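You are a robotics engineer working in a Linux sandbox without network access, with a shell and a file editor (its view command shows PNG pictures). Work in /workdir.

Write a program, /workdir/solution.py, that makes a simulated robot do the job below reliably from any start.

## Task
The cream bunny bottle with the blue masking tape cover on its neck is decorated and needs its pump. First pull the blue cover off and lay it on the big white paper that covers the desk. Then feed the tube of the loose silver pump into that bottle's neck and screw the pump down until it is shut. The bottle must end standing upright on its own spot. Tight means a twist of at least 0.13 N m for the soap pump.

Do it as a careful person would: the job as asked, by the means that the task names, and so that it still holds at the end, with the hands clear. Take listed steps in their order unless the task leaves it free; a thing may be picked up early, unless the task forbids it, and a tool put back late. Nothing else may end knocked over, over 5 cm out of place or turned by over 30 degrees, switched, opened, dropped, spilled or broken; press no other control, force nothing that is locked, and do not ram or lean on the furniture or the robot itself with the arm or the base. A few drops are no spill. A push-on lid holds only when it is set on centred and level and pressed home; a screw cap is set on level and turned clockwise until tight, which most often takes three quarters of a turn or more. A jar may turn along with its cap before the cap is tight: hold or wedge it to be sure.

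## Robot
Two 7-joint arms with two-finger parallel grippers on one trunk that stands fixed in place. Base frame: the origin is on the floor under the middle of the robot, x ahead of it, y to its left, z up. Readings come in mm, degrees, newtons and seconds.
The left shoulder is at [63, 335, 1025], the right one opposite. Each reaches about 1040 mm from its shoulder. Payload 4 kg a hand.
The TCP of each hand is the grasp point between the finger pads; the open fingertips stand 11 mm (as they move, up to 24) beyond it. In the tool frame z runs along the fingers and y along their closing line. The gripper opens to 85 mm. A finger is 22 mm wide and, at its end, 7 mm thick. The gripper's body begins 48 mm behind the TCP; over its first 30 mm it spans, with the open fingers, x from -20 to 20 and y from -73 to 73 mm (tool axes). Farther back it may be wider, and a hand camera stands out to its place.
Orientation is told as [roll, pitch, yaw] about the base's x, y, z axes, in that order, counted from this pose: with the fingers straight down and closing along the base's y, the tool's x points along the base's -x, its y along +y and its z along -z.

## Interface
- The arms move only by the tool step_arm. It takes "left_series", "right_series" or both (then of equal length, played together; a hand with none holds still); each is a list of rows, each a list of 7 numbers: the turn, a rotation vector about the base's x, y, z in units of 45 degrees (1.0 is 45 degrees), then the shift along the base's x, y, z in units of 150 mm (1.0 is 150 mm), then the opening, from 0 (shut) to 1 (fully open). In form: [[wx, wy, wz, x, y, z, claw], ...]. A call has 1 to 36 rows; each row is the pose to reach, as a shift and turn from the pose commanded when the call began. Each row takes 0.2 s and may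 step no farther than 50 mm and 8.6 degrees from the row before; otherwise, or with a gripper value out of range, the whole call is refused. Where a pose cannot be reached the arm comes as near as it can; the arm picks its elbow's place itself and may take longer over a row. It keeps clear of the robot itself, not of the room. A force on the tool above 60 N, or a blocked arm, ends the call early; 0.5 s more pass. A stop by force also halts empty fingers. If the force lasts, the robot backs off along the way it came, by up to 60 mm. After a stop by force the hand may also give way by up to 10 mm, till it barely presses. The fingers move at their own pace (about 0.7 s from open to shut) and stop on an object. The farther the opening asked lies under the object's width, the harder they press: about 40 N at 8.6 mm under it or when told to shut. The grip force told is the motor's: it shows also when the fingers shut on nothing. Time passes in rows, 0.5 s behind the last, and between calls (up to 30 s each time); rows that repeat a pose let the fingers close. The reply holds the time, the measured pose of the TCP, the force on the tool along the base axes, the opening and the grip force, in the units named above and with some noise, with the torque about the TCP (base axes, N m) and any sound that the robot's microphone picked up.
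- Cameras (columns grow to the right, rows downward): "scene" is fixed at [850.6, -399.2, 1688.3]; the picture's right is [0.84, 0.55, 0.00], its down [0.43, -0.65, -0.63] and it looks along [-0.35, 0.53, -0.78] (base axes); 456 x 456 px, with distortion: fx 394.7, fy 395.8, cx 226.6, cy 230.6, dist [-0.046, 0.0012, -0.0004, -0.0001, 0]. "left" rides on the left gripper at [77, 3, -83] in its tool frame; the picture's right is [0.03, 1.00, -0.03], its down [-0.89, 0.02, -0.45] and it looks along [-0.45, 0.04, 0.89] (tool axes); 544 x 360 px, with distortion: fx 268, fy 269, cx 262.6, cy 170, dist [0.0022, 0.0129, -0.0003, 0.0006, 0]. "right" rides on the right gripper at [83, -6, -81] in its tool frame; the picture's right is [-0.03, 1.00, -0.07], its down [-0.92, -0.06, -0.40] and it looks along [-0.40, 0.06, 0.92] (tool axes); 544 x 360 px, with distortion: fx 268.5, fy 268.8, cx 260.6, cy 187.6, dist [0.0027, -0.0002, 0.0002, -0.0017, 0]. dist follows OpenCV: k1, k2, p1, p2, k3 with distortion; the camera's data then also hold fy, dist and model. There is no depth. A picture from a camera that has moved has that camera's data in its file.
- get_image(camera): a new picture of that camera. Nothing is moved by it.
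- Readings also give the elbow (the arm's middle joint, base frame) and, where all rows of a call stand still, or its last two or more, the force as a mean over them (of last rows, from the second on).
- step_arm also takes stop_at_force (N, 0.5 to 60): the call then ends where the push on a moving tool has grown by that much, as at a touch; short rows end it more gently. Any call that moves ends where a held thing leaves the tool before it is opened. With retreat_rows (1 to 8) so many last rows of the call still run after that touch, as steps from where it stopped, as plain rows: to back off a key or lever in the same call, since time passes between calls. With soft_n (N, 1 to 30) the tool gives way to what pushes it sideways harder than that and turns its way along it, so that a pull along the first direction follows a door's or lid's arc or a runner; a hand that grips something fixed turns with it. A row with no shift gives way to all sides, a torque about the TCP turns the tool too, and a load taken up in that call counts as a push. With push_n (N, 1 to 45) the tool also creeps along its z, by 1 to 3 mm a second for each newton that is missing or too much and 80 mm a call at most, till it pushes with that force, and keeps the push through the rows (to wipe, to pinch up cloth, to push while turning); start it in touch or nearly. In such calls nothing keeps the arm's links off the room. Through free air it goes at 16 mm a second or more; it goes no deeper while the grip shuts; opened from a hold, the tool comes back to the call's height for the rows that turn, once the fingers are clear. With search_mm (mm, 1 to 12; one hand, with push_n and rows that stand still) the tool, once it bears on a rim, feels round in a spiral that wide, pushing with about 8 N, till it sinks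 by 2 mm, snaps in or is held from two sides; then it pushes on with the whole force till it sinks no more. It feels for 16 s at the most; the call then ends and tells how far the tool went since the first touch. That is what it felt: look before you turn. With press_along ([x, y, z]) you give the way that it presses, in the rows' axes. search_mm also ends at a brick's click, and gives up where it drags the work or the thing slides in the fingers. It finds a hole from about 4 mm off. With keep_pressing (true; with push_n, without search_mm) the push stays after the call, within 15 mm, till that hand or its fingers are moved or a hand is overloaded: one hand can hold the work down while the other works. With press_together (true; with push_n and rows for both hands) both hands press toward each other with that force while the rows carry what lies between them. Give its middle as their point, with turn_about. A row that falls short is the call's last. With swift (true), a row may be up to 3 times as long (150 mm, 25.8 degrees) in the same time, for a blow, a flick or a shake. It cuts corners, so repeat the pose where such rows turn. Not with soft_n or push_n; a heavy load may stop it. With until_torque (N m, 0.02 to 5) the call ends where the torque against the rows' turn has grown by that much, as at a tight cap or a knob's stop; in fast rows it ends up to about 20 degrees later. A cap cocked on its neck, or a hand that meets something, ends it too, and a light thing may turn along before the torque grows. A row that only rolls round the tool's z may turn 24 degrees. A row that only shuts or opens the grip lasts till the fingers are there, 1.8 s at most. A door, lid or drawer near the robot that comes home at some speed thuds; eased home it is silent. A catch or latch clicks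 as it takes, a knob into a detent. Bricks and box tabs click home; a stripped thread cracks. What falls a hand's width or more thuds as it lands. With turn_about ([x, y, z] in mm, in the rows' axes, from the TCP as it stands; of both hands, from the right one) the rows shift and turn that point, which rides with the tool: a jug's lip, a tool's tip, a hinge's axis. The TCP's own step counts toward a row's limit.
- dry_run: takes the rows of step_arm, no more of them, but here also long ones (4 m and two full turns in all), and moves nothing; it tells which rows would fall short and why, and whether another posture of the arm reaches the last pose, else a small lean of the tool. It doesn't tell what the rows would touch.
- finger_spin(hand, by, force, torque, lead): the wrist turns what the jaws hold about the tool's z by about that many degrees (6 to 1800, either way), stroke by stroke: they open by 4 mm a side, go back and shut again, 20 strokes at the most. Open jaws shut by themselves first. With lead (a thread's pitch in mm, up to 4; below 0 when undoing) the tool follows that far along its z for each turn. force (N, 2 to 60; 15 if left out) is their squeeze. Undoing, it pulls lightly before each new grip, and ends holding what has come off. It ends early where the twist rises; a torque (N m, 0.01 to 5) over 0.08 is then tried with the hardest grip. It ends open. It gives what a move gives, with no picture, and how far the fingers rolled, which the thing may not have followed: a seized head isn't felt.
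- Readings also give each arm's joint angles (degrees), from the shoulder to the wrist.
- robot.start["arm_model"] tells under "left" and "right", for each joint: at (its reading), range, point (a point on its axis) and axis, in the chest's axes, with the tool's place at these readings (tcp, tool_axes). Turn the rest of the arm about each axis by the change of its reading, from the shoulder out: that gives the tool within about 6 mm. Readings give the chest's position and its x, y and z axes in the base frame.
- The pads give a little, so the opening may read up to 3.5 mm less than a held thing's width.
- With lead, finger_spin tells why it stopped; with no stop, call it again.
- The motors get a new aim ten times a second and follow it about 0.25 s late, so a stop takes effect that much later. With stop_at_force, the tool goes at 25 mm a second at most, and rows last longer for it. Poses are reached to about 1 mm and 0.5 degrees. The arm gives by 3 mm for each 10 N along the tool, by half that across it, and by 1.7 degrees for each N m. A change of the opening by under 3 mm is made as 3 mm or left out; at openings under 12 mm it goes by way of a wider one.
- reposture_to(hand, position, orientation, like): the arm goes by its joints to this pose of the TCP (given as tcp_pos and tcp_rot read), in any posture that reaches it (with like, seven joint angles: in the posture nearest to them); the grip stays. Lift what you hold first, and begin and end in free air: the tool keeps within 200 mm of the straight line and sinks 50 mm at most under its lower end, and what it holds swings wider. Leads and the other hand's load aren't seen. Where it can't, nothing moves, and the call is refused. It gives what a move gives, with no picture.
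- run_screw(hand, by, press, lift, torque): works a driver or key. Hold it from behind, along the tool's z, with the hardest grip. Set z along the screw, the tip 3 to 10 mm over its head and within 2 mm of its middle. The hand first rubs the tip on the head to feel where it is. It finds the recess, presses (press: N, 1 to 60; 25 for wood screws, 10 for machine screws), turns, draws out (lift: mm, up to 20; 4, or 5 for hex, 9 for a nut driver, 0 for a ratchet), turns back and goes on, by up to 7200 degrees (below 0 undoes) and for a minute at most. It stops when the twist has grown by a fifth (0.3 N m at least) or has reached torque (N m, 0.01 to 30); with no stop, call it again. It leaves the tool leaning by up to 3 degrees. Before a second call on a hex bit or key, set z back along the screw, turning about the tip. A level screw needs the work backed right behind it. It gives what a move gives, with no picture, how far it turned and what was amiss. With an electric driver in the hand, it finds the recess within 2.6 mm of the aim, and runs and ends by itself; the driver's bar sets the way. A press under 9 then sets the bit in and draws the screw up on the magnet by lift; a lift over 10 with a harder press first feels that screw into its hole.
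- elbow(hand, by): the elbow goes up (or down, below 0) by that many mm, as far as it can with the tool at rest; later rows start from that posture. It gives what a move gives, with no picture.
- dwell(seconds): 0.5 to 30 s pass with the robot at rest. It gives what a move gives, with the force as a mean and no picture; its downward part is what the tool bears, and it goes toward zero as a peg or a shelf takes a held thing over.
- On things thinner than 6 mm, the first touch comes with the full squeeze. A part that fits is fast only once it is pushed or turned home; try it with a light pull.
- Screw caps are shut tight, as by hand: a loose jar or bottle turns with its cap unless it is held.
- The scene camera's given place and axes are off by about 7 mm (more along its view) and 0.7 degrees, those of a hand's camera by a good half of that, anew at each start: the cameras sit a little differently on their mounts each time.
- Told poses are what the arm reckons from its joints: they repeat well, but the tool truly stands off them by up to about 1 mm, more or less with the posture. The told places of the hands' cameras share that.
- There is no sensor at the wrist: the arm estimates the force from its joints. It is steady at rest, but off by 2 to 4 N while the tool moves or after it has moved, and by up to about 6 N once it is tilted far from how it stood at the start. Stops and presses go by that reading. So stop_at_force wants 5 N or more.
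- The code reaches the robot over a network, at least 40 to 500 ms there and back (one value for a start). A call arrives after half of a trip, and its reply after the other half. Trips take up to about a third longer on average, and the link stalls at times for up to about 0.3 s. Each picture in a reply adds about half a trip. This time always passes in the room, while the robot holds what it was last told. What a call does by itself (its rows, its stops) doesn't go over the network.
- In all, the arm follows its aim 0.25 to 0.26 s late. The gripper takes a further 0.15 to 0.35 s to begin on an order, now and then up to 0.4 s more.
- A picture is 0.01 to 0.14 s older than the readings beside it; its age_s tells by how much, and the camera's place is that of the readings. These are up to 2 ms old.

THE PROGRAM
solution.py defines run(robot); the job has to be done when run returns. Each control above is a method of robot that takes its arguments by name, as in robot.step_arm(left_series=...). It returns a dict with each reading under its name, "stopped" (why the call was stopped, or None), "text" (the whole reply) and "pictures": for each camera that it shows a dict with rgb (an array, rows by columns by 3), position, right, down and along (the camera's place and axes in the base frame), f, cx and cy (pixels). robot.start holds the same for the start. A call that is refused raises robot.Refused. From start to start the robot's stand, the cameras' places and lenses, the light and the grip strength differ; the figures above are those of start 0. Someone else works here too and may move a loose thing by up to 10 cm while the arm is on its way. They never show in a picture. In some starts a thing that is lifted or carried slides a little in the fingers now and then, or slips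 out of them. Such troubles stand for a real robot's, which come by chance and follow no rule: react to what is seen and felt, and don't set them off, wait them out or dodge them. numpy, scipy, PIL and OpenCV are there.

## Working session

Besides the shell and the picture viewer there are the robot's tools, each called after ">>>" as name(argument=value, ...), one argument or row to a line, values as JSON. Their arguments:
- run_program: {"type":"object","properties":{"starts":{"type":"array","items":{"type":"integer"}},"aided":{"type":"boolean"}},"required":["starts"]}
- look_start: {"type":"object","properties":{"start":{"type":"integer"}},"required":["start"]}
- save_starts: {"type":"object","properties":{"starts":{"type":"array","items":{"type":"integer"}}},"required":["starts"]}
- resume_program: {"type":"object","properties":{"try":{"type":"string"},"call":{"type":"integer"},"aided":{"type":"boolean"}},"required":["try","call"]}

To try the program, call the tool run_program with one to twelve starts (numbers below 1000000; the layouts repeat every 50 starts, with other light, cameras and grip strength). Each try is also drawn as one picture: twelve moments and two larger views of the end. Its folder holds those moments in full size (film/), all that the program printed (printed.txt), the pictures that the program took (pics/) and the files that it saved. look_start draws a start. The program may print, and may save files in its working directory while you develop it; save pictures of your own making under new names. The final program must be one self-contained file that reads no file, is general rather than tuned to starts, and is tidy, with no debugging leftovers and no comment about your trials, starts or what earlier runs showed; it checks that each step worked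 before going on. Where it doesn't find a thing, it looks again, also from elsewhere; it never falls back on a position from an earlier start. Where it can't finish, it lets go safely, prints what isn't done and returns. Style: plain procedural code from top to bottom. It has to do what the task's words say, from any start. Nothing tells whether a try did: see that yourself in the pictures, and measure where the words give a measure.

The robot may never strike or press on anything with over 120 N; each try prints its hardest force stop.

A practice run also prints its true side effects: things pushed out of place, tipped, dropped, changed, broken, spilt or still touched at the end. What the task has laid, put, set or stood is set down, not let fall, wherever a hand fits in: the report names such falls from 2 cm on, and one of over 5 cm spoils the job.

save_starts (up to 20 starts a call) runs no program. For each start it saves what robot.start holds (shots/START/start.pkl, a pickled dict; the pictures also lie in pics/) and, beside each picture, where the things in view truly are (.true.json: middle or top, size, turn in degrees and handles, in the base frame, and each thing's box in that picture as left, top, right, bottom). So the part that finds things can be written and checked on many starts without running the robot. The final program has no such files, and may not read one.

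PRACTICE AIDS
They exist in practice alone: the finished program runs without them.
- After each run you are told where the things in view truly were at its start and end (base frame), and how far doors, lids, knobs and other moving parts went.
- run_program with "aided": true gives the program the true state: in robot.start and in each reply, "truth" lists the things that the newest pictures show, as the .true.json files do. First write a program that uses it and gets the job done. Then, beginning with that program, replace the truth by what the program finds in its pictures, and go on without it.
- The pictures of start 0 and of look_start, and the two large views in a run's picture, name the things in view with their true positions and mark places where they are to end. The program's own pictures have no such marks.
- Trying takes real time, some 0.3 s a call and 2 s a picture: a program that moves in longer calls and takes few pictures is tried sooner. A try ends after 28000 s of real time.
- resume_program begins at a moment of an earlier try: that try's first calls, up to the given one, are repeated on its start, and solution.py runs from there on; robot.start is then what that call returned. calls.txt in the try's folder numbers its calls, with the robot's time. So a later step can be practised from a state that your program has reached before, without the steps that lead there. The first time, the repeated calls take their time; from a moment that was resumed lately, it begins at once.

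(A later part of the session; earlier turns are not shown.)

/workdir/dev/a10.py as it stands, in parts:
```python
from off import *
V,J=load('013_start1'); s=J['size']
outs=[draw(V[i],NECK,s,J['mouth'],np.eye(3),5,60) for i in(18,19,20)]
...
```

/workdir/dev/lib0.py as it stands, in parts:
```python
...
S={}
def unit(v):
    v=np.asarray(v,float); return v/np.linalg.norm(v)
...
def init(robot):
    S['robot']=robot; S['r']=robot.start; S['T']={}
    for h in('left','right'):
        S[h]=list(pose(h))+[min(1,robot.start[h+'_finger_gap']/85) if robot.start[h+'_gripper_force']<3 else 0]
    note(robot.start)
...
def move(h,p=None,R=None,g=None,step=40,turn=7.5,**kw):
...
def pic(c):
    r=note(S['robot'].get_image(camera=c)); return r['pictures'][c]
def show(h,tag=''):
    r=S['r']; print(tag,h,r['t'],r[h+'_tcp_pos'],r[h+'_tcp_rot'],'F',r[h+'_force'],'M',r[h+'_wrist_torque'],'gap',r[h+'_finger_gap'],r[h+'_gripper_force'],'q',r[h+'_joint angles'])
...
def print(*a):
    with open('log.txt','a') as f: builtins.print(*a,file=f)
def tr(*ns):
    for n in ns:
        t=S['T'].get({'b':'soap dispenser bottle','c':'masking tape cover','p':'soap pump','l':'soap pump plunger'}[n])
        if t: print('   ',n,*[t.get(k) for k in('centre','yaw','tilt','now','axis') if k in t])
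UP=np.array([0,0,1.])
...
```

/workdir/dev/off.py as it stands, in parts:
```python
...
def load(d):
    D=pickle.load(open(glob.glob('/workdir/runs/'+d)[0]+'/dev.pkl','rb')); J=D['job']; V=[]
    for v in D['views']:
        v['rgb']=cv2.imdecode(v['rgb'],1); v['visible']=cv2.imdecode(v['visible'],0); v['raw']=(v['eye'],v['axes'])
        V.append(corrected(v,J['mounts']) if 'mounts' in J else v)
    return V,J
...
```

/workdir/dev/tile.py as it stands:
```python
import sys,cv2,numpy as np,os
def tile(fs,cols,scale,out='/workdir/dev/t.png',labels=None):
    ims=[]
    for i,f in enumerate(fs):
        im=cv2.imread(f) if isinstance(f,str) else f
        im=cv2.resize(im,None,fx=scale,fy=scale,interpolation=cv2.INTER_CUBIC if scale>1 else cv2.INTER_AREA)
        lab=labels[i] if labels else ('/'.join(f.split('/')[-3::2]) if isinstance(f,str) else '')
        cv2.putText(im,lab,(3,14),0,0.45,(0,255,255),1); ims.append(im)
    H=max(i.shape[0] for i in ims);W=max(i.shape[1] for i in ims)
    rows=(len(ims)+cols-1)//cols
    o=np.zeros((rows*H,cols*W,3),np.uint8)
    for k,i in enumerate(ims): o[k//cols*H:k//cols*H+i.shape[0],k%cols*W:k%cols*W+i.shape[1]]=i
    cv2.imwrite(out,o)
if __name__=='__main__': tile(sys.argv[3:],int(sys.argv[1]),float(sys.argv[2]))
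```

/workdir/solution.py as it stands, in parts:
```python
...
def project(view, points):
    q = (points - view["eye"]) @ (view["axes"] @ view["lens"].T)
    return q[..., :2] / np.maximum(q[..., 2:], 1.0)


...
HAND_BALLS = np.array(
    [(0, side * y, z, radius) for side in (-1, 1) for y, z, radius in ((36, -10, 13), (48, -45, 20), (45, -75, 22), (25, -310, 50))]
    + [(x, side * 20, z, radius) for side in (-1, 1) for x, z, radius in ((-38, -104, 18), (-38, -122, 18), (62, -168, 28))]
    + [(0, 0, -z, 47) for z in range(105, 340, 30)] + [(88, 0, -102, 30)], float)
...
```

>>> run_program(
  starts=[1,0,14,40],
  aided=true,
)

```text
start 1: the program ran to its end; ended at 430 s after 183 calls; force stops 0; side effects: none; picture: runs/014_start1/film.png
truly, at the start (base frame, mm): soap dispenser bottle middle [744.0, 154.0, 803.0], turned -86.0 degrees; flat paintbrush middle [631.0, 383.0, 734.0], turned -5.0 degrees; masking tape cover middle [744.0, 154.0, 870.0], turned -86.0 degrees; frog money bank middle [617.0, -195.0, 787.0], turned 161.0 degrees; soap pump plunger middle [598.0, -43.0, 745.0], slid to -0.0 (shut 0.0, open 12.0); soap pump middle [686.0, -37.0, 745.0], turned -85.0 degrees; scalloped paper plate middle [670.0, 645.0, 776.0], turned -62.0 degrees; wrapped napkin pack middle [697.0, 658.0, 775.0], turned -61.0 degrees; gel pen cap middle [736.0, 611.0, 736.0], turned 97.0 degrees
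truly, at the end (base frame, mm): soap dispenser bottle middle [743.0, 152.0, 803.0], turned -88.0 degrees; soap pump plunger middle [752.0, 152.0, 905.0], slid to -0.0 (shut 0.0, open 12.0); soap pump middle [743.0, 152.0, 817.0], turned 88.0 degrees; masking tape cover middle [727.0, 56.0, 741.0], turned -93.0 degrees; flat paintbrush middle [631.0, 383.0, 734.0], turned -5.0 degrees; glue dish middle [906.0, 49.0, 741.0], turned 14.0 degrees; kitchen roll middle [945.0, -120.0, 842.0], turned 94.0 degrees; yellow flower cut-out middle [941.0, 153.0, 731.0], its own corners [[923.0, 134.0, 731.0], [962.0, 134.0, 731.0], [964.0, 159.0, 731.0], [921.0, 173.0, 731.0]], 100% lying open; bunny cut-out middle [922.0, 254.0, 731.0], its own corners [[897.0, 235.0, 731.0], [918.0, 226.0, 731.0], [945.0, 271.0, 731.0], [914.0, 277.0, 731.0]], 100% lying open; frog money bank middle [617.0, -195.0, 787.0], turned 161.0 degrees; lilac flower cut-out middle [997.0, 133.0, 731.0], its own corners [[975.0, 120.0, 731.0], [1009.0, 111.0, 731.0], [1018.0, 144.0, 731.0], [982.0, 159.0, 731.0]], 100% lying open; pink flower cut-out middle [966.0, 346.0, 731.0], its own corners [[941.0, 330.0, 731.0], [973.0, 324.0, 731.0], [979.0, 372.0, 731.0], [965.0, 375.0, 731.0]], 100% lying open; glue bottle cap middle [1064.0, 320.0, 818.0], turned -21.0 degrees
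truly, parts that move: soap pump plunger slides from 0 (shut) to 12 (open) mm: -0 at the start, -0 to -0 on the way, -0 at the end

start 0: the program ran to its end; ended at 168 s after 82 calls; force stops 0; side effects: dispenser is still touched; pump is still touched; brush is still touched; picture: runs/014_start0/film.png
truly, at the start (base frame, mm): soap dispenser bottle middle [841.0, 101.0, 892.0], turned -87.0 degrees; glitter jar lid middle [617.0, 125.0, 936.0], turned -86.0 degrees; glitter jar middle [617.0, 125.0, 876.0], turned -86.0 degrees
truly, at the end (base frame, mm): soap dispenser bottle middle [840.0, 100.0, 892.0], turned -87.0 degrees; soap pump middle [692.0, -141.0, 1228.0], turned -88.0 degrees; soap pump plunger middle [594.0, -145.0, 1228.0], slid to -0.0 (shut 0.0, open 13.0); masking tape cover middle [824.0, 5.0, 823.0], turned -91.0 degrees; glue dish middle [969.0, 9.0, 823.0], turned 21.0 degrees; flat paintbrush middle [739.0, 271.0, 818.0], turned -48.0 degrees; glitter jar middle [617.0, 125.0, 876.0], turned -86.0 degrees; yellow flower cut-out middle [1059.0, 97.0, 812.0], its own corners [[1039.0, 75.0, 812.0], [1082.0, 75.0, 812.0], [1085.0, 103.0, 812.0], [1037.0, 119.0, 812.0]], 100% lying open; bunny cut-out middle [1040.0, 208.0, 812.0], its own corners [[1012.0, 188.0, 812.0], [1034.0, 177.0, 812.0], [1065.0, 226.0, 812.0], [1031.0, 234.0, 812.0]], 100% lying open; glitter jar lid middle [617.0, 125.0, 936.0], turned -86.0 degrees; kitchen roll middle [1024.0, 269.0, 935.0], turned -151.0 degrees; lilac flower cut-out middle [1120.0, 73.0, 812.0], its own corners [[1096.0, 60.0, 812.0], [1134.0, 49.0, 812.0], [1144.0, 85.0, 812.0], [1105.0, 103.0, 812.0]], 100% lying open; wood stain jar middle [1078.0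, -48.0, 873.0], turned 97.0 degrees; wood stain jar lid middle [1078.0, -48.0, 931.0], turned 97.0 degrees; pink flower cut-out middle [1090.0, 310.0, 812.0], its own corners [[1062.0, 292.0, 812.0], [1098.0, 285.0, 812.0], [1105.0, 338.0, 812.0], [1089.0, 342.0, 812.0]], 100% lying open; acrylic block middle [1168.0, 155.0, 818.0], turned 24.0 degrees
truly, parts that move: soap pump plunger slides from 0 (shut) to 13 (open) mm: -0 at the start, -0 to -0 on the way, -0 at the end
Not done: it found no way there; nothing moved

start 14: the program ran to its end; ended at 162 s after 65 calls; force stops 0; side effects: dispenser was pushed out of place; dispenser is still touched; picture: runs/014_start14/film.png
truly, at the start (base frame, mm): soap dispenser bottle middle [797.0, 47.0, 781.0], turned -89.0 degrees; kitchen roll middle [609.0, 65.0, 818.0], turned -89.0 degrees; funnel middle [533.0, -346.0, 766.0], turned 19.0 degrees; soap pump plunger middle [649.0, -133.0, 725.0], slid to -0.0 (shut 0.0, open 11.0); masking tape cover middle [797.0, 47.0, 845.0], turned -89.0 degrees; soap pump middle [734.0, -129.0, 725.0], turned -87.0 degrees; flat paintbrush middle [743.0, 166.0, 715.0], turned 7.0 degrees
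truly, at the end (base frame, mm): soap dispenser bottle middle [821.0, 11.0, 782.0], turned -114.0 degrees; masking tape cover middle [848.0, -26.0, 831.0], turned -103.0 degrees; flat paintbrush middle [743.0, 166.0, 715.0], turned 7.0 degrees; glue dish middle [864.0, -120.0, 721.0], turned 64.0 degrees; soap pump middle [734.0, -129.0, 725.0], turned -87.0 degrees; yellow flower cut-out middle [987.0, 38.0, 712.0], its own corners [[968.0, 20.0, 712.0], [1006.0, 19.0, 712.0], [1009.0, 43.0, 712.0], [968.0, 58.0, 712.0]], 100% lying open; soap pump plunger middle [649.0, -133.0, 725.0], slid to -0.0 (shut 0.0, open 11.0); kitchen roll middle [609.0, 65.0, 818.0], turned -89.0 degrees; bunny cut-out middle [972.0, 135.0, 712.0], its own corners [[947.0, 118.0, 712.0], [967.0, 108.0, 712.0], [995.0, 150.0, 712.0], [965.0, 157.0, 712.0]], 100% lying open; glitter jar middle [964.0, 229.0, 765.0], turned -110.0 degrees; lilac flower cut-out middle [1039.0, 16.0, 712.0], its own corners [[1017.0, 5.0, 712.0], [1050.0, -5.0, 712.0], [1060.0, 26.0, 712.0], [1027.0, 42.0, 712.0]], 100% lying open; glitter jar lid middle [964.0, 229.0, 814.0], turned -110.0 degrees; wooden stir stick middle [885.0, -293.0, 712.0], turned -18.0 degrees; acrylic block middle [1059.0, 144.0, 717.0], turned 1.0 degrees; pink flower cut-out middle [1018.0, 222.0, 712.0], its own corners [[993.0, 208.0, 712.0], [1024.0, 200.0, 712.0], [1032.0, 247.0, 712.0], [1018.0, 250.0, 712.0]], 100% lying open; glue bottle middle [1112.0, 193.0, 753.0], turned -23.0 degrees
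truly, parts that move: soap pump plunger slides from 0 (shut) to 11 (open) mm: -0 at the start, -0 to -0 on the way, -0 at the end
Not done: cover lost

start 40: the program ran to its end; ended at 120 s after 49 calls; force stops 0; side effects: none; picture: runs/014_start40/film.png
truly, at the start (base frame, mm): soap dispenser bottle middle [786.0, 72.0, 871.0], turned -94.0 degrees; kitchen roll middle [545.0, -319.0, 912.0], turned -35.0 degrees; glitter jar lid middle [616.0, 69.0, 913.0], turned 66.0 degrees; soap pump plunger middle [604.0, -116.0, 809.0], slid to -0.0 (shut 0.0, open 12.0); wood stain jar lid middle [678.0, 214.0, 917.0], turned 91.0 degrees; glitter jar middle [616.0, 69.0, 855.0], turned 66.0 degrees
truly, at the end (base frame, mm): soap dispenser bottle middle [786.0, 72.0, 871.0], turned -94.0 degrees; masking tape cover middle [786.0, 72.0, 942.0], turned -94.0 degrees; wood stain jar middle [659.0, 222.0, 857.0], turned 93.0 degrees; flat paintbrush middle [756.0, 298.0, 798.0], turned -32.0 degrees; wood stain jar lid middle [659.0, 222.0, 917.0], turned 93.0 degrees; glitter jar middle [616.0, 69.0, 855.0], turned 66.0 degrees; glitter jar lid middle [616.0, 69.0, 913.0], turned 66.0 degrees; glue dish middle [829.0, -54.0, 804.0], turned -28.0 degrees; bunny cut-out middle [988.0, 152.0, 794.0], its own corners [[959.0, 136.0, 794.0], [980.0, 123.0, 794.0], [1015.0, 167.0, 794.0], [983.0, 177.0, 794.0]], 100% lying open; yellow flower cut-out middle [995.0, 43.0, 794.0], its own corners [[973.0, 25.0, 794.0], [1014.0, 20.0, 794.0], [1020.0, 46.0, 794.0], [976.0, 67.0, 794.0]], 100% lying open; soap pump middle [699.0, -122.0, 809.0], turned -93.0 degrees; lilac flower cut-out middle [1051.0, 13.0, 794.0], its own corners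 [[1026.0, 3.0, 794.0], [1061.0, -11.0, 794.0], [1075.0, 22.0, 794.0], [1039.0, 44.0, 794.0]], 100% lying open; soap pump plunger middle [604.0, -116.0, 809.0], slid to -0.0 (shut 0.0, open 12.0); acrylic block middle [1116.0, 123.0, 800.0], turned 9.0 degrees; kitchen roll middle [545.0, -319.0, 912.0], turned -35.0 degrees; wooden stir stick middle [862.0, -315.0, 795.0], turned 8.0 degrees
truly, parts that move: soap pump plunger slides from 0 (shut) to 12 (open) mm: -0 at the start, -0 to -0 on the way, -0 at the end
Not done: the left hand met something
```

```bash
cd /workdir; grep -v '^    [lr] \|^  view' runs/014_start1/log.txt | cut -c1-220; echo; tail -12 runs/014_start0/log.txt | cut -c1-200; echo; sed -n '/^survey/,$p' runs/014_start14/log.txt | cut -c1-200; echo;  sed -n '/^survey/,$p' runs/014_start40/log.txt | cut -c1-250
```

```text
survey [744.3  154.13 731.02] 1.01 [-109.89 -199.45   15.38] | err [0.3  0.13 1.25] tilt 0 | err [-0.07  0.    0.36] axis err [-0.05  0.31  0.  ] yaw -85.0 tilt 89 h 15.0 pl -0.0 btilt 0 byaw -86.0 117.93
left (np.float64(92.4), -59) -0.37
left sees [ -0.81   0.63 139.7 ]
cover -11.97 36.0 -0.71 [ -25.8  -101.66   26.89] 30.0
right sees [ 1.65 -2.29  0.  ]
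      ! heard: pop
      ! stopped in row 16 (right hand): the force on the tool changed by as much as was asked; the commanded pose now lies on the row's line, as far along as the tool got
laid True [-16.35 -98.01  10.05]
stroke 75 21 [  0.   0.   0.   0.   0.   0.   0.   0.   0.   0.   0.   0.   0.   0.   0.   0.   0.   0.   0.   0.   0.   0.   0.   0. 395.]
mouth [ 1.68 -2.1  -1.75] 0.71 | err [ 1.97  0.02 -1.5 ] tilt 1
pick 0.0
pump seen [-0.53  0.81  0.  ] 0.53 | err [-0.61  0.82  0.36] axis err [-0.03  0.18  0.  ] yaw -85.0 tilt 89 h 15.0 pl -0.0 btilt 1 byaw -87.0
held before | err [0.21 0.3  1.08] axis err [ 0.72 -0.09  0.  ] yaw 88.0 tilt 0 h 294.2 pl -0.0 btilt 1 byaw -87.0
held [-2.68  0.   14.7 ] [-2.45  0.27 15.25] 0.58 | err [ 0.62 -0.19  1.12] axis err [-0.21 -0.53 -0.  ] yaw 88.0 tilt 0 h 294.2 pl -0.0 btilt 1 byaw -87.0
held before | err [ 0.85 -0.07  1.1 ] axis err [-0.38 -0.69  0.  ] yaw 88.0 tilt 0 h 274.2 pl -0.0 btilt 1 byaw -87.0
held [-2.45  0.27 15.25] [-2.78  0.84 15.41] 0.54 | err [ 0.42 -0.19 -0.28] axis err [ 0.16  0.51 -0.01] yaw 88.0 tilt 0 h 275.2 pl -0.0 btilt 1 byaw -87.0
held before | err [0.61 1.09 0.69] axis err [0.   0.97 0.  ] yaw 89.0 tilt 0 h 183.2 pl -0.0 btilt 1 byaw -87.0
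held [-2.78  0.84 15.41] [-3.61  0.73 15.5 ] 0.42 | err [ 0.44  0.92 -1.12] axis err [ 0.22  1.55 -0.01] yaw 89.0 tilt 0 h 184.2 pl -0.0 btilt 1 byaw -87.0
      ! stopped in row 12 (right hand): the force on the tool changed by as much as was asked; the commanded pose now lies on the row's line, as far along as the tool got
held before | err [ 0.68  0.79 -0.31] axis err [0.17 1.62 0.03] yaw 88.0 tilt 2 h 151.2 pl -0.0 btilt 1 byaw -87.0
held [-3.61  0.73 15.5 ] [-4.33  0.52 15.83] 0.4 | err [ 0.5   0.92 -1.1 ] axis err [1.18 1.94 0.02] yaw 88.0 tilt 2 h 151.2 pl -0.0 btilt 1 byaw -87.0
depth [0.01 0.33 6.04]
      ! the right tool went since the first touch: [-0.3, -0.6, -8.9]
      ! stopped in row 3 (right hand): it sank and bears again, or is held from two sides; the commanded pose is now the measured one
held before | err [ 0.31  0.24 -0.85] axis err [ 1.22  1.15 -0.01] yaw 88.0 tilt 0 h 142.2 pl -0.0 btilt 0 byaw -87.0
held [-4.33  0.52 15.83] [-4.84  0.42 15.75] 0.37 | err [ 0.14  0.03 -1.3 ] axis err [ 1.43  2.   -0.03] yaw 88.0 tilt 0 h 142.2 pl -0.0 btilt 0 byaw -87.0
depth [-0.82 -0.51 -3.09]
    twist L,R [-1.81 -0.56 -1.77 66.02 66.31 66.01] [-0.2, 0.7, -1.0] [5.0, 3.9, -0.2]
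    twist L,R [-14.07 -11.94 -15.45 -16.85 -11.65 -15.75] [2.0, 0.7, -1.6] [5.1, 4.5, 0.4]
turned 53.96 53.96 None
on bottle 0 0.77 [-0.37 -0.56 -2.6 ] 0.58 -48.5 | err [ 0.6  -0.02  0.2 ] axis err [ 0.6   1.13 -0.  ] yaw 34.0 tilt 0 h 141.2 pl -0.0 btilt 0 byaw -87.0
on bottle 255 0.63 [-0.13 -0.86 -2.82] 0.52 55.97 | err [ 0.84 -0.31  0.99] axis err [0.08 0.77 0.  ] yaw -74.0 tilt 0 h 140.2 pl -0.0 btilt 0 byaw -87.0
    twist L,R [-14.   -13.16 -12.57  63.1   63.1   63.11] [1.3, 1.0, -1.5] [5.0, 3.0, -0.7]
    twist L,R [-10.31 -10.73 -10.03 -26.07 -26.77 -26.06] [1.3, 0.5, -2.0] [5.4, 5.7, 0.0]
turned 53.88 221.34 None
on bottle 357 0.56 [-0.11 -0.72 -3.83] 0.51 113.61 | err [ 0.86 -0.17 -0.03] axis err [ 0.61  0.92 -0.  ] yaw -127.0 tilt 0 h 140.2 pl -0.0 btilt 0 byaw -87.0
    twist L,R [-15.52 -15.66 -14.93  41.44  38.6   40.01] [2.1, 0.5, -1.7] [3.3, 2.9, 1.8]
    twist L,R [ -8.34  -8.47  -8.32 -13.23 -14.47 -15.69] [0.9, 0.6, -1.6] [5.8, 5.2, -0.5]
turned 53.98 275.31 None
on bottle 3 0.56 [-0.08 -0.82 -4.02] 0.54 165.83 | err [ 0.89 -0.27  0.79] axis err [0.52 0.68 0.  ] yaw 179.0 tilt 1 h 139.2 pl -0.0 btilt 1 byaw -87.0
    twist L,R [-10.8  -12.31 -12.6   32.79  31.66  31.93] [1.6, 0.7, -1.4] [2.8, 3.3, -0.2]
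    twist L,R [  0.33  -0.93  -0.22 -25.68 -24.45 -24.86] [-0.2, 0.3, -2.0] [5.5, 5.7, -1.1]
turned 53.89 329.2 None
on bottle 0 0.62 [-0.22 -0.93 -4.59] 0.54 -139.77 | err [0.75 0.62 0.22] axis err [0.17 0.73 0.  ] yaw 125.0 tilt 1 h 139.2 pl -0.0 btilt 1 byaw -87.0
    twist L,R [-7.94 -7.33 -6.29 50.43 48.96 48.96] [0.3, 1.0, -2.1] [3.8, 2.8, -1.3]
      ! stopped in row 27 (right hand): the torque grew by the amount asked; the commanded pose is now the measured one
    twist L,R [-13.48 -11.31  -7.99   5.8    7.96   5.71] [0.6, 0.9, -1.2] [4.9, 4.6, -1.4]
turned 36.17 365.36 stopped in row 27 (right hand): the torque grew by the amount asked; the commanded pose is now the measured one
on bottle 0 0.71 [-1.22 -0.83 -5.43] 0.53 -103.61 | err [0.75 0.71 0.38] axis err [-0.31  1.47 -0.01] yaw 88.0 tilt 0 h 138.2 pl -0.0 btilt 0 byaw -88.0
end 429.9 591.57

    r 152.7 [-115.75  -82.67  329.23] az 69.0 pt 51.2 F [1.7, 0.0, -0.1] M -0.08 gap 60.4 q [ 15  48  -1  28 -30  80 121] [ 16  51   0  29 -31  76 123]
    r 155.9 [-132.55 -221.17  330.03] az 7.9 pt 71.3 F [2.2, -0.5, 1.7] M 0.09 gap 60.4 q [ 19  43  -1  28   4  90 169] [ 19  42   0  29   4  90 169]
    r 157.5 [-131.75 -221.67  179.03] az 8.4 pt 70.9 F [0.5, -2.3, -0.3] M 0.08 gap 60.4 q [ 16  41  -6  61   9  60 164] 
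  view 23 right
    r 158.9 [-132.25 -221.57   89.33] az 7.0 pt 70.6 F [3.2, -0.7, 3.2] M 0.17 gap 60.4 q [ 17  45  -6  70  12  47 161] 
  view 24 right
pump seen [0.7  0.79 0.  ] 0.59 | err [-1.46 -0.    0.1 ] axis err [-0.04  0.28 -0.  ] yaw -87.0 tilt 89 h 15.5 pl -0.0 btilt 0 byaw -87.0
    r 161.5 [-131.65 -220.97   29.43] az 8.4 pt 71.0 F [2.8, -1.1, 1.5] M 0.23 gap 60.4 q [ 17  49  -4  73  10  40 161] 
    r 163.3 [-131.85 -220.87   29.23] az 8.3 pt 71.0 F [2.4, -0.7, 1.7] M 0.21 gap 35.2 q [ 17  49  -4  73  10  40 161] 
    r 164.9 [-131.75 -220.47   90.03] az 7.8 pt 71.3 F [1.5, -0.6, -1.2] M -0.02 gap 35.2 q [ 17  45  -6  69  10  48 162] 
    r 167.4 [-214.15 -250.37  429.13] az 7.8 pt 71.5 F [1.7, -1.1, -1.3] M 0.12 gap 35.2 q [ 17  32  -8  29   9 101 168] 
end 167.4 213.33

survey [796.95  47.47 711.32] 0.96 [-113.25 -183.65   14.75] | err [-0.05  0.47  0.62] tilt 0 | err [-0.76 -0.18  0.07] axis err [-0.03  0.21 -0.  ] yaw -87.0 tilt 89 h 14.6 pl -0.0 btilt 0 byaw -89.0
left (np.float64(112.93716533419939), -53) -0.37
    l 122.5 [-80.85 178.63 395.18] az -44.6 pt 45.1 F [1.3, 0.3, 0.6] M 0.07 gap 85.2 q [ -5  28   1  75 -43  54  70] 
    l 126.6 [ 53.55 334.23 386.08] az 4.6 pt 27.6 F [2.2, -1.0, 0.3] M 0.49 gap 85.2 q [-2 34  2 82 10  2 17] [-3 34  0 82 22  2  6]
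    l 131.4 [-47.25  61.63 329.58] az -52.8 pt 21.9 F [3.3, -0.3, -0.7] M -0.03 gap 85.2 q [ -2  40  -1  88  87 -48 -58] [ -1  40   0  88  87 -49 -59]
    l 132.9 [-46.35  61.73 190.98] az -52.9 pt 21.7 F [2.5, -0.6, 1.2] M 0.05 gap 85.2 q [ -2  54  -2  92  73 -51 -35] 
  view 17 left
left sees [ -0.32   0.26 134.02]
    l 134.8 [-46.25  62.73  48.38] az -53.6 pt 22.1 F [2.9, -0.4, 0.6] M 0.06 gap 85.2 q [ -2  71  -2  86  67 -55 -22] 
    l 137.1 [-5.45  5.73 21.08] az -52.7 pt 22.4 F [3.7, 0.3, 0.1] M -0.09 gap 85.2 q [  3  76  -4  75  64 -48 -26] 
    l 139.0 [-5.35  5.93 21.68] az -52.7 pt 22.3 F [3.5, 0.3, 0.2] M -0.11 gap 62.7 q [  3  76  -4  75  64 -48 -26] 
cover -11.77 37.0 -0.71 [ -13.8  -101.66   26.26] 30.0
    r 141.4 [ -80.65 -301.97  394.98] az 45.3 pt 45.1 F [0.4, 1.0, -0.3] M -0.11 gap 60.4 q [-10  29  -1  74 -43  56  72] 
    r 144.5 [-43.05 -32.17 329.98] az 37.1 pt 45.1 F [-0.5, 0.1, -0.4] M -0.11 gap 60.4 q [ 22  38   0  69 -20  30  29] [ 22  38   0  69 -21  30  29]
    r 146.2 [-43.15 -33.17 192.88] az 37.0 pt 45.0 F [0.4, 1.4, -1.2] M -0.03 gap 60.4 q [ 16  48 -10  79 -22  10  37] 
  view 18 right
right sees [ 0.94 -1.28  0.  ]
    r 148.2 [ -7.95  -7.87 150.38] az 37.1 pt 45.1 F [0.4, 0.3, 0.6] M -0.18 gap 60.4 q [ 19  56  -8  70 -22  12  36] 
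    r 150.1 [ -8.15  -7.67 150.88] az 37.1 pt 45.0 F [-0.3, 0.0, -0.1] M -0.25 gap 29.9 q [ 19  56  -8  70 -22  12  36] 
    r 154.2 [ -8.85  -8.67 165.18] az 36.7 pt 46.6 F [0.7, -0.2, -4.2] M -0.11 gap 29.9 q [ 21  55  -5  68 -21  16  33] 
      ! heard: pop
      ! stops so far: 1
      ! stopped in row 15 (right hand): the arm was blocked; the commanded pose is now the measured one
    r 155.7 [-14.75 -81.17 180.78] az 33.7 pt 44.5 F [16.6, 26.0, -17.6] M -0.18 gap 30.8 q [ 11  50 -12  78 -22   9  35] 
      ! stops so far: 1
    r 157.9 [ -13.45 -122.27   95.18] az 26.6 pt 45.4 F [1.4, 0.6, 0.1] M -0.04 gap 0.0 q [  9  56 -13  83 -19  -3  37] 
      ! stops so far: 1
      ! stopped in row 4 (right hand): the held thing left the tool; the commanded pose is now the measured one
    r 159.8 [ -13.35 -122.47   95.48] az 26.4 pt 45.4 F [0.5, 1.0, -0.3] M -0.2 gap 55.3 q [  9  56 -13  83 -19  -3  37] 
      ! stops so far: 1
    r 161.3 [ -13.65 -122.27  145.58] az 26.6 pt 45.4 F [-0.3, 0.5, -0.7] M -0.23 gap 55.3 q [ 11  51 -10  83 -20   3  35] 
      ! stops so far: 1
  view 19 right
laid False None
end 161.3 176.11

survey [786.11  72.34 795.61] 1.06 [-144.12 -194.51   16.24] | err [0.11 0.34 1.  ] tilt 0 | err [-1.24  1.51  1.73] axis err [-0.    0.17  0.  ] yaw -93.0 tilt 89 h 15.1 pl -0.0 btilt 0 byaw -94.0 105.74
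left (np.float64(310.9243821468035), -86) -0.42
    l 113.1 [-81.71 177.66 410.49] az -45.2 pt 45.1 F [-0.4, 0.6, -3.0] M -0.02 gap 85.2 q [ -9  26   0  60 -38  68  60] 
    l 115.5 [-36.91  71.46 330.29] az -85.9 pt 25.1 F [1.2, -1.5, -1.6] M 0.13 gap 85.2 q [ -8  59   1  28 -66  95  89] [ -8  59   0  27 -65  95  89]
    l 117.2 [ -6.01  75.76 189.39] az -86.1 pt 25.0 F [-0.6, 0.2, -2.3] M 0.1 gap 85.2 q [ -8  71  -1  28 -64  90 100] 
  view 17 left
left sees [  0.63   0.37 147.52]
    l 119.5 [-8.71 76.26 32.99] az -86.1 pt 23.8 F [3.1, -0.2, -1.1] M -0.45 gap 85.2 q [ -8  82   0  31 -66  84 112] 
      ! stops so far: 1
      ! stopped in row 4 (left hand): the arm was blocked; the commanded pose is now the measured one
end 119.5 125.76
```

View /workdir/runs/014_start14/film.png

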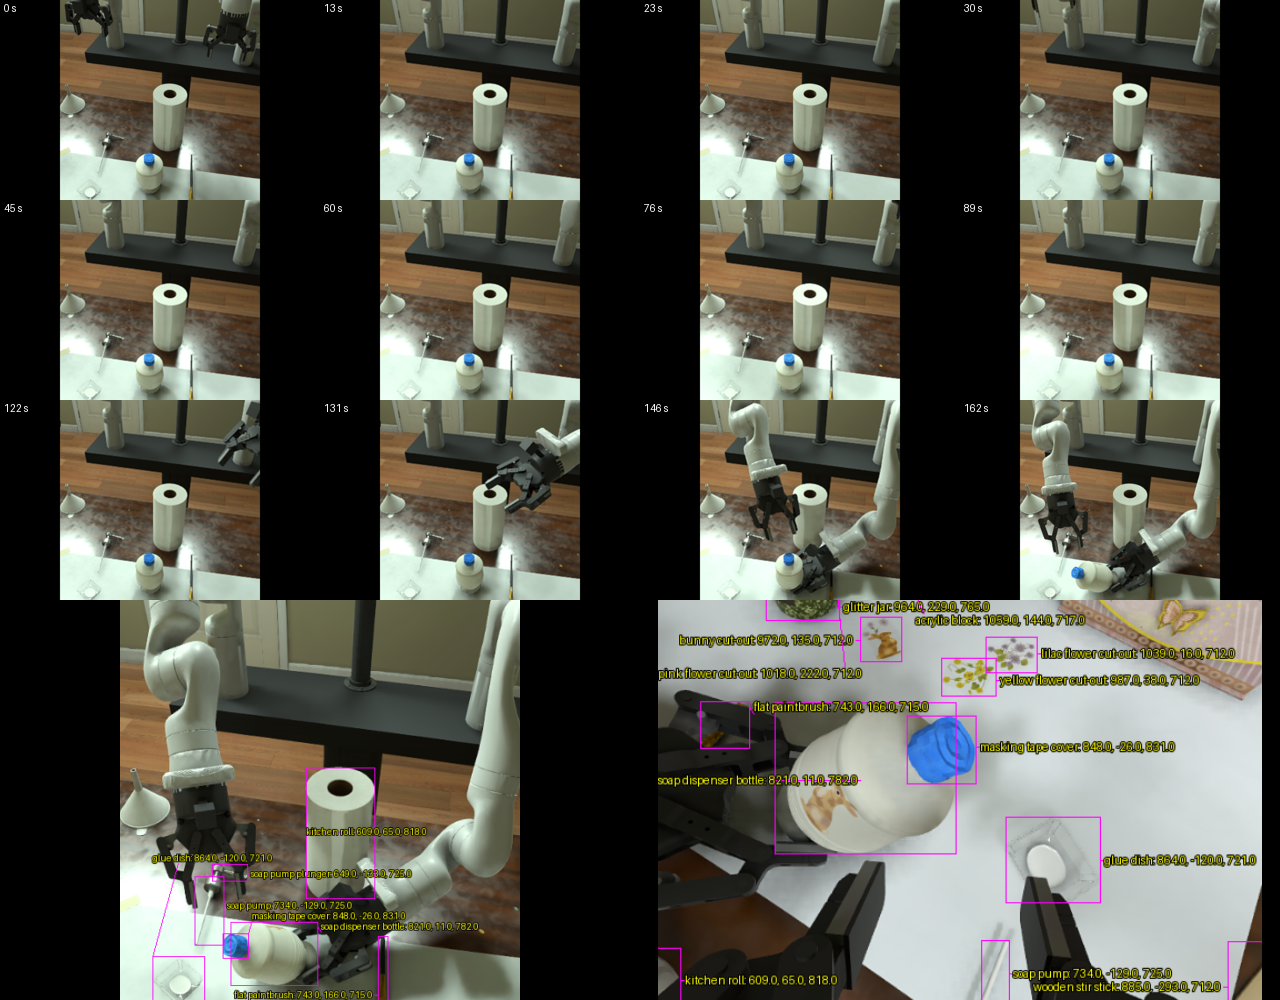

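View /workdir/runs/014_start40/film.png

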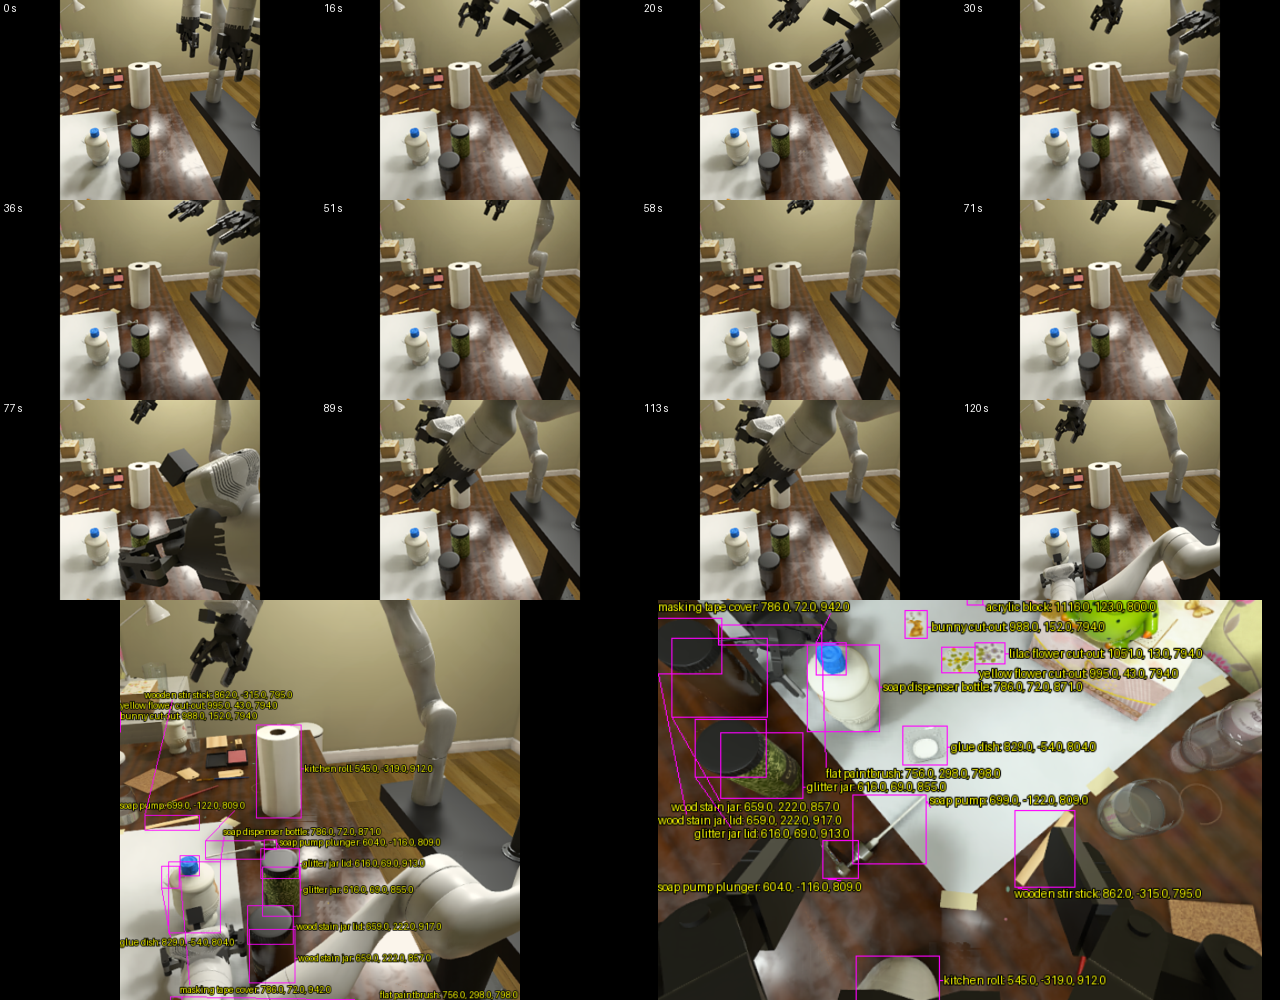

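```bash
cd /workdir && tail -14 runs/014_start14/calls.txt | cut -c1-120; cat > dev/e8.py <<'E'
def run(robot):
    init(robot)
    pic('right'); pic('scene'); pic('left')
    for k in range(16):
        r=move('right',S['right'][0]+UP*3); show('right'); show('left'); 
        if 'heard' in r['text']: print([l for l in r['text'].split('\n') if 'heard' in l])
        pic('scene' if k%2 else 'right'); tr('b','c')
        if r['stopped']: break
E
cat dev/lib0.py dev/e8.py > solution.py
cd dev; cat > a12.py <<'E'
from off import *
outs=[]
for d in('014_start1','014_start0','014_start14','014_start40','013_start1'):
    V,J=load(d)
    for i,v in enumerate(V):
        if v['camera']=='right': continue
        p,R=v['tool']; B=p+HAND_BALLS[:,:3]@R.T; px=project(v,B); z=(B-v['eye'])@v['axes'][:,2]
        if (px>10).all() and (px<np.array(v['rgb'].shape[1::-1])-10).all() and z.mean()<800:
            c=px.mean(0); k=z.mean()/v['lens'][0,0]*1.1; A=np.array([[k,0,240-c[0]*k],[0,k,200-c[1]*k]])
            im=cv2.warpAffine(v['rgb'][:,:,::-1].copy(),A,(480,400),flags=cv2.INTER_CUBIC)
            for q,zz,r in zip(px@A[:,:2].T+A[:,2],z,HAND_BALLS[:,3]): cv2.circle(im,tuple(int(x) for x in q),int(r*v['lens'][0,0]/zz*k),(0,255,0),1)
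            cv2.putText(im,'%s %d %s'%(d,i,unit(v['eye']-B.mean(0))@R),(5,15),0,.45,(0,255,255)); outs.append(im)
print(len(outs)); tile(outs[:16],4,1)
E
python3 a12.py
```

```text
52 137.1 s step_arm
53 139.0 s step_arm
54 141.4 s step_arm
55 144.5 s reposture_to
56 146.2 s step_arm
57 146.3 s get_image
58 148.2 s step_arm
59 150.1 s step_arm
60 154.2 s step_arm
61 155.7 s step_arm
62 157.9 s step_arm
63 159.8 s step_arm
64 161.3 s step_arm
65 161.5 s get_image
10
```

View /workdir/dev/t.png

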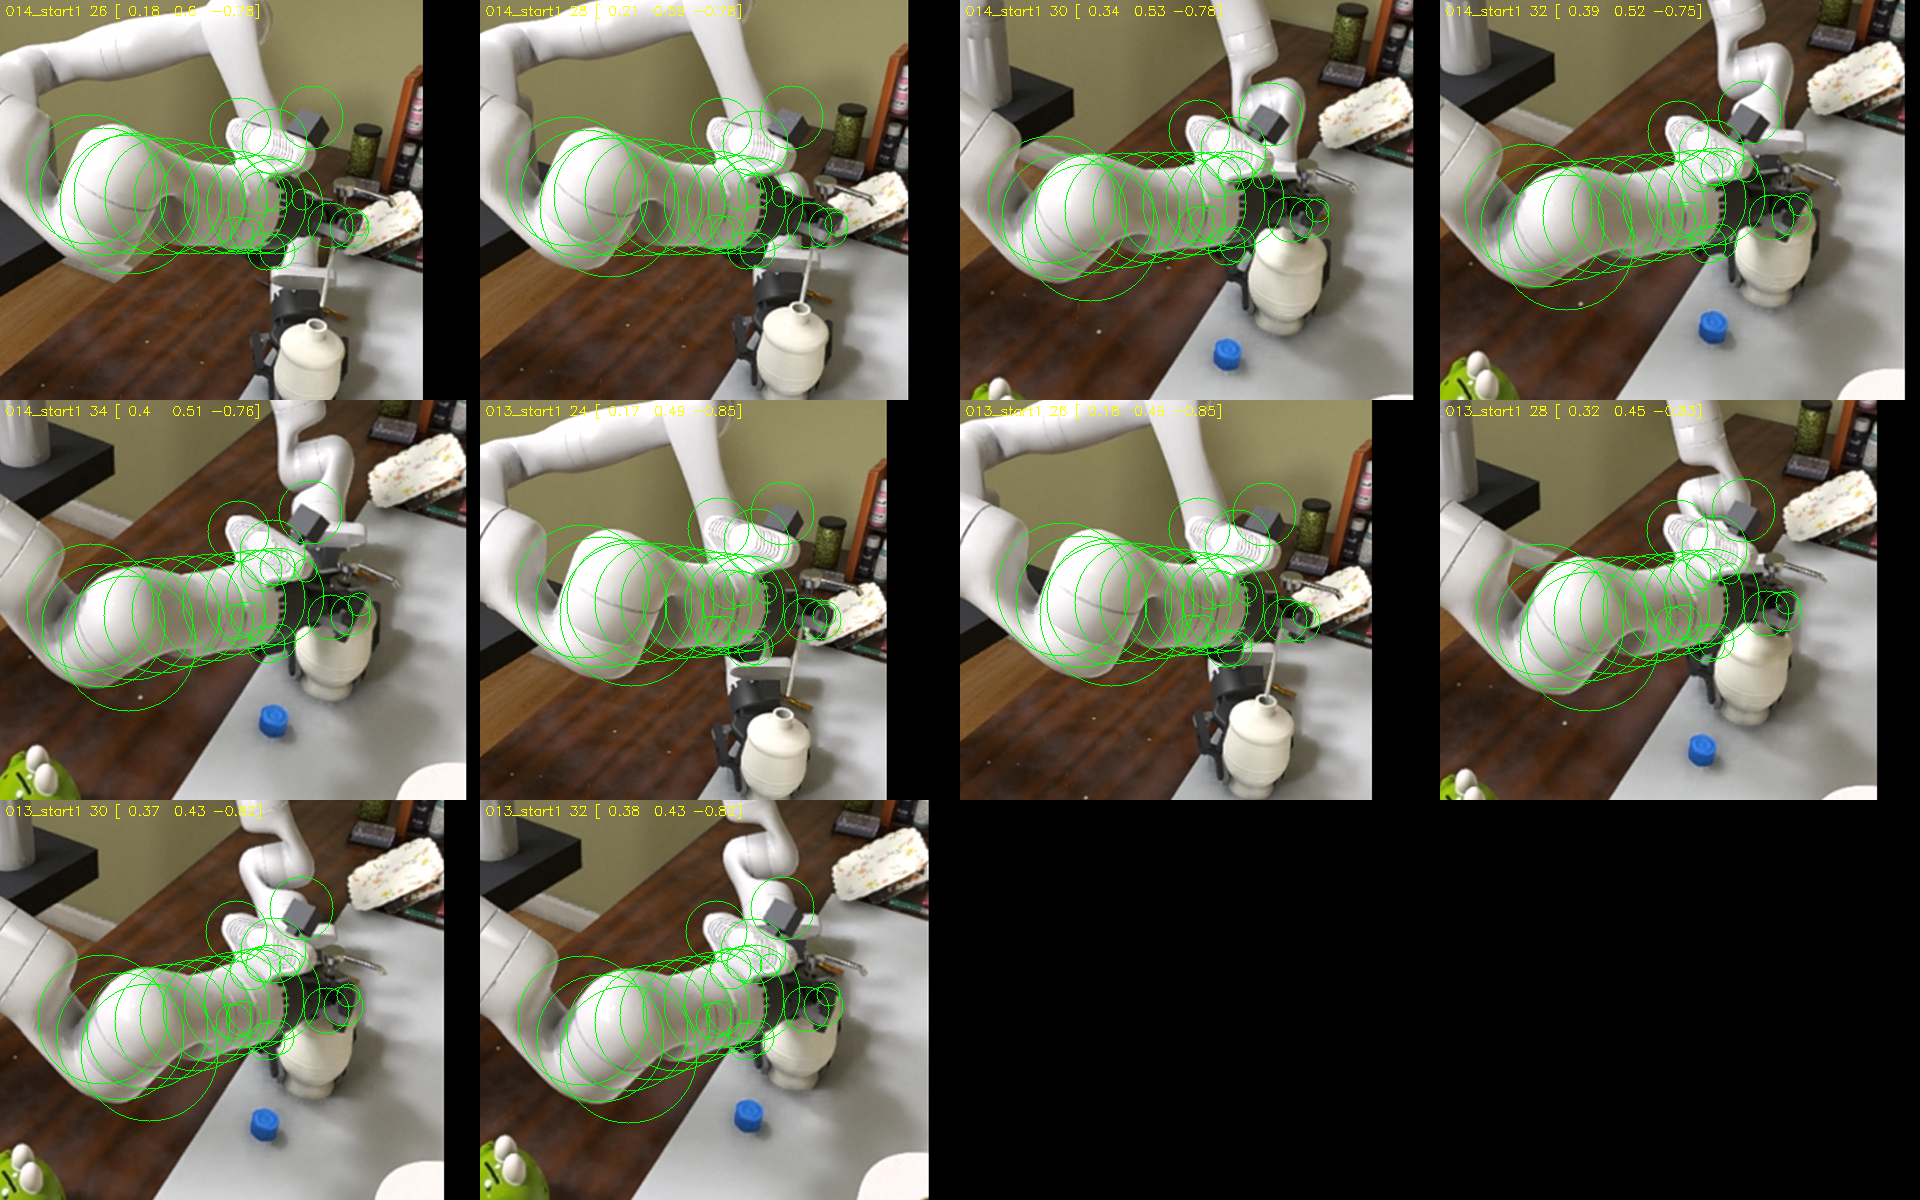

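```bash
cd /workdir && tail -9 solution.py
```

```text
    return r
def run(robot):
    init(robot)
    pic('right'); pic('scene'); pic('left')
    for k in range(16):
        r=move('right',S['right'][0]+UP*3); show('right'); show('left'); 
        if 'heard' in r['text']: print([l for l in r['text'].split('\n') if 'heard' in l])
        pic('scene' if k%2 else 'right'); tr('b','c')
        if r['stopped']: break
```

>>> resume_program(
  try="runs/014_start14",
  call=59,
  aided=true,
)

```text
start 14: the program ran to its end; ended at 170 s after 35 calls; force stops 0; side effects: dispenser is still touched; dispenser/tape is still touched; picture: runs/015_start14/film.png
truly, at the start (base frame, mm): soap dispenser bottle middle [797.0, 47.0, 781.0], turned -89.0 degrees; kitchen roll middle [609.0, 65.0, 818.0], turned -89.0 degrees; funnel middle [533.0, -346.0, 766.0], turned 19.0 degrees; soap pump plunger middle [649.0, -133.0, 725.0], slid to -0.0 (shut 0.0, open 11.0); masking tape cover middle [797.0, 47.0, 845.0], turned -89.0 degrees; soap pump middle [734.0, -129.0, 725.0], turned -87.0 degrees; flat paintbrush middle [743.0, 166.0, 715.0], turned 7.0 degrees
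truly, at the end (base frame, mm): soap dispenser bottle middle [797.0, 45.0, 782.0], turned -88.0 degrees; masking tape cover middle [797.0, 46.0, 893.0], turned -89.0 degrees; flat paintbrush middle [743.0, 166.0, 715.0], turned 7.0 degrees; glue dish middle [864.0, -120.0, 721.0], turned 64.0 degrees; yellow flower cut-out middle [987.0, 38.0, 712.0], its own corners [[968.0, 20.0, 712.0], [1006.0, 19.0, 712.0], [1009.0, 43.0, 712.0], [968.0, 58.0, 712.0]], 100% lying open; bunny cut-out middle [972.0, 135.0, 712.0], its own corners [[947.0, 118.0, 712.0], [967.0, 108.0, 712.0], [995.0, 150.0, 712.0], [965.0, 157.0, 712.0]], 100% lying open; kitchen roll middle [609.0, 65.0, 818.0], turned -89.0 degrees; soap pump middle [734.0, -129.0, 725.0], turned -87.0 degrees; soap pump plunger middle [649.0, -133.0, 725.0], slid to -0.0 (shut 0.0, open 11.0); glitter jar middle [964.0, 229.0, 765.0], turned -110.0 degrees; lilac flower cut-out middle [1039.0, 16.0, 712.0], its own corners [[1017.0, 5.0, 712.0], [1050.0, -5.0, 712.0], [1060.0, 26.0, 712.0], [1027.0, 42.0, 712.0]], 100% lying open; glitter jar lid middle [964.0, 229.0, 814.0], turned -110.0 degrees; pink flower cut-out middle [1018.0, 222.0, 712.0], its own corners [[993.0, 208.0, 712.0], [1024.0, 200.0, 712.0], [1032.0, 247.0, 712.0], [1018.0, 250.0, 712.0]], 100% lying open; acrylic block middle [1059.0, 144.0, 717.0], turned 1.0 degrees; glue bottle middle [1112.0, 193.0, 753.0], turned -23.0 degrees; glue bottle cap middle [1112.0, 193.0, 795.0], turned -23.0 degrees
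truly, parts that move: soap pump plunger slides from 0 (shut) to 11 (open) mm: -0 at the start, -0 to -0 on the way, -0 at the end; white craft case lid turns from 0 (shut) to 105 (open) degrees: -0 at the start, -0 to -0 on the way, -0 at the end
```

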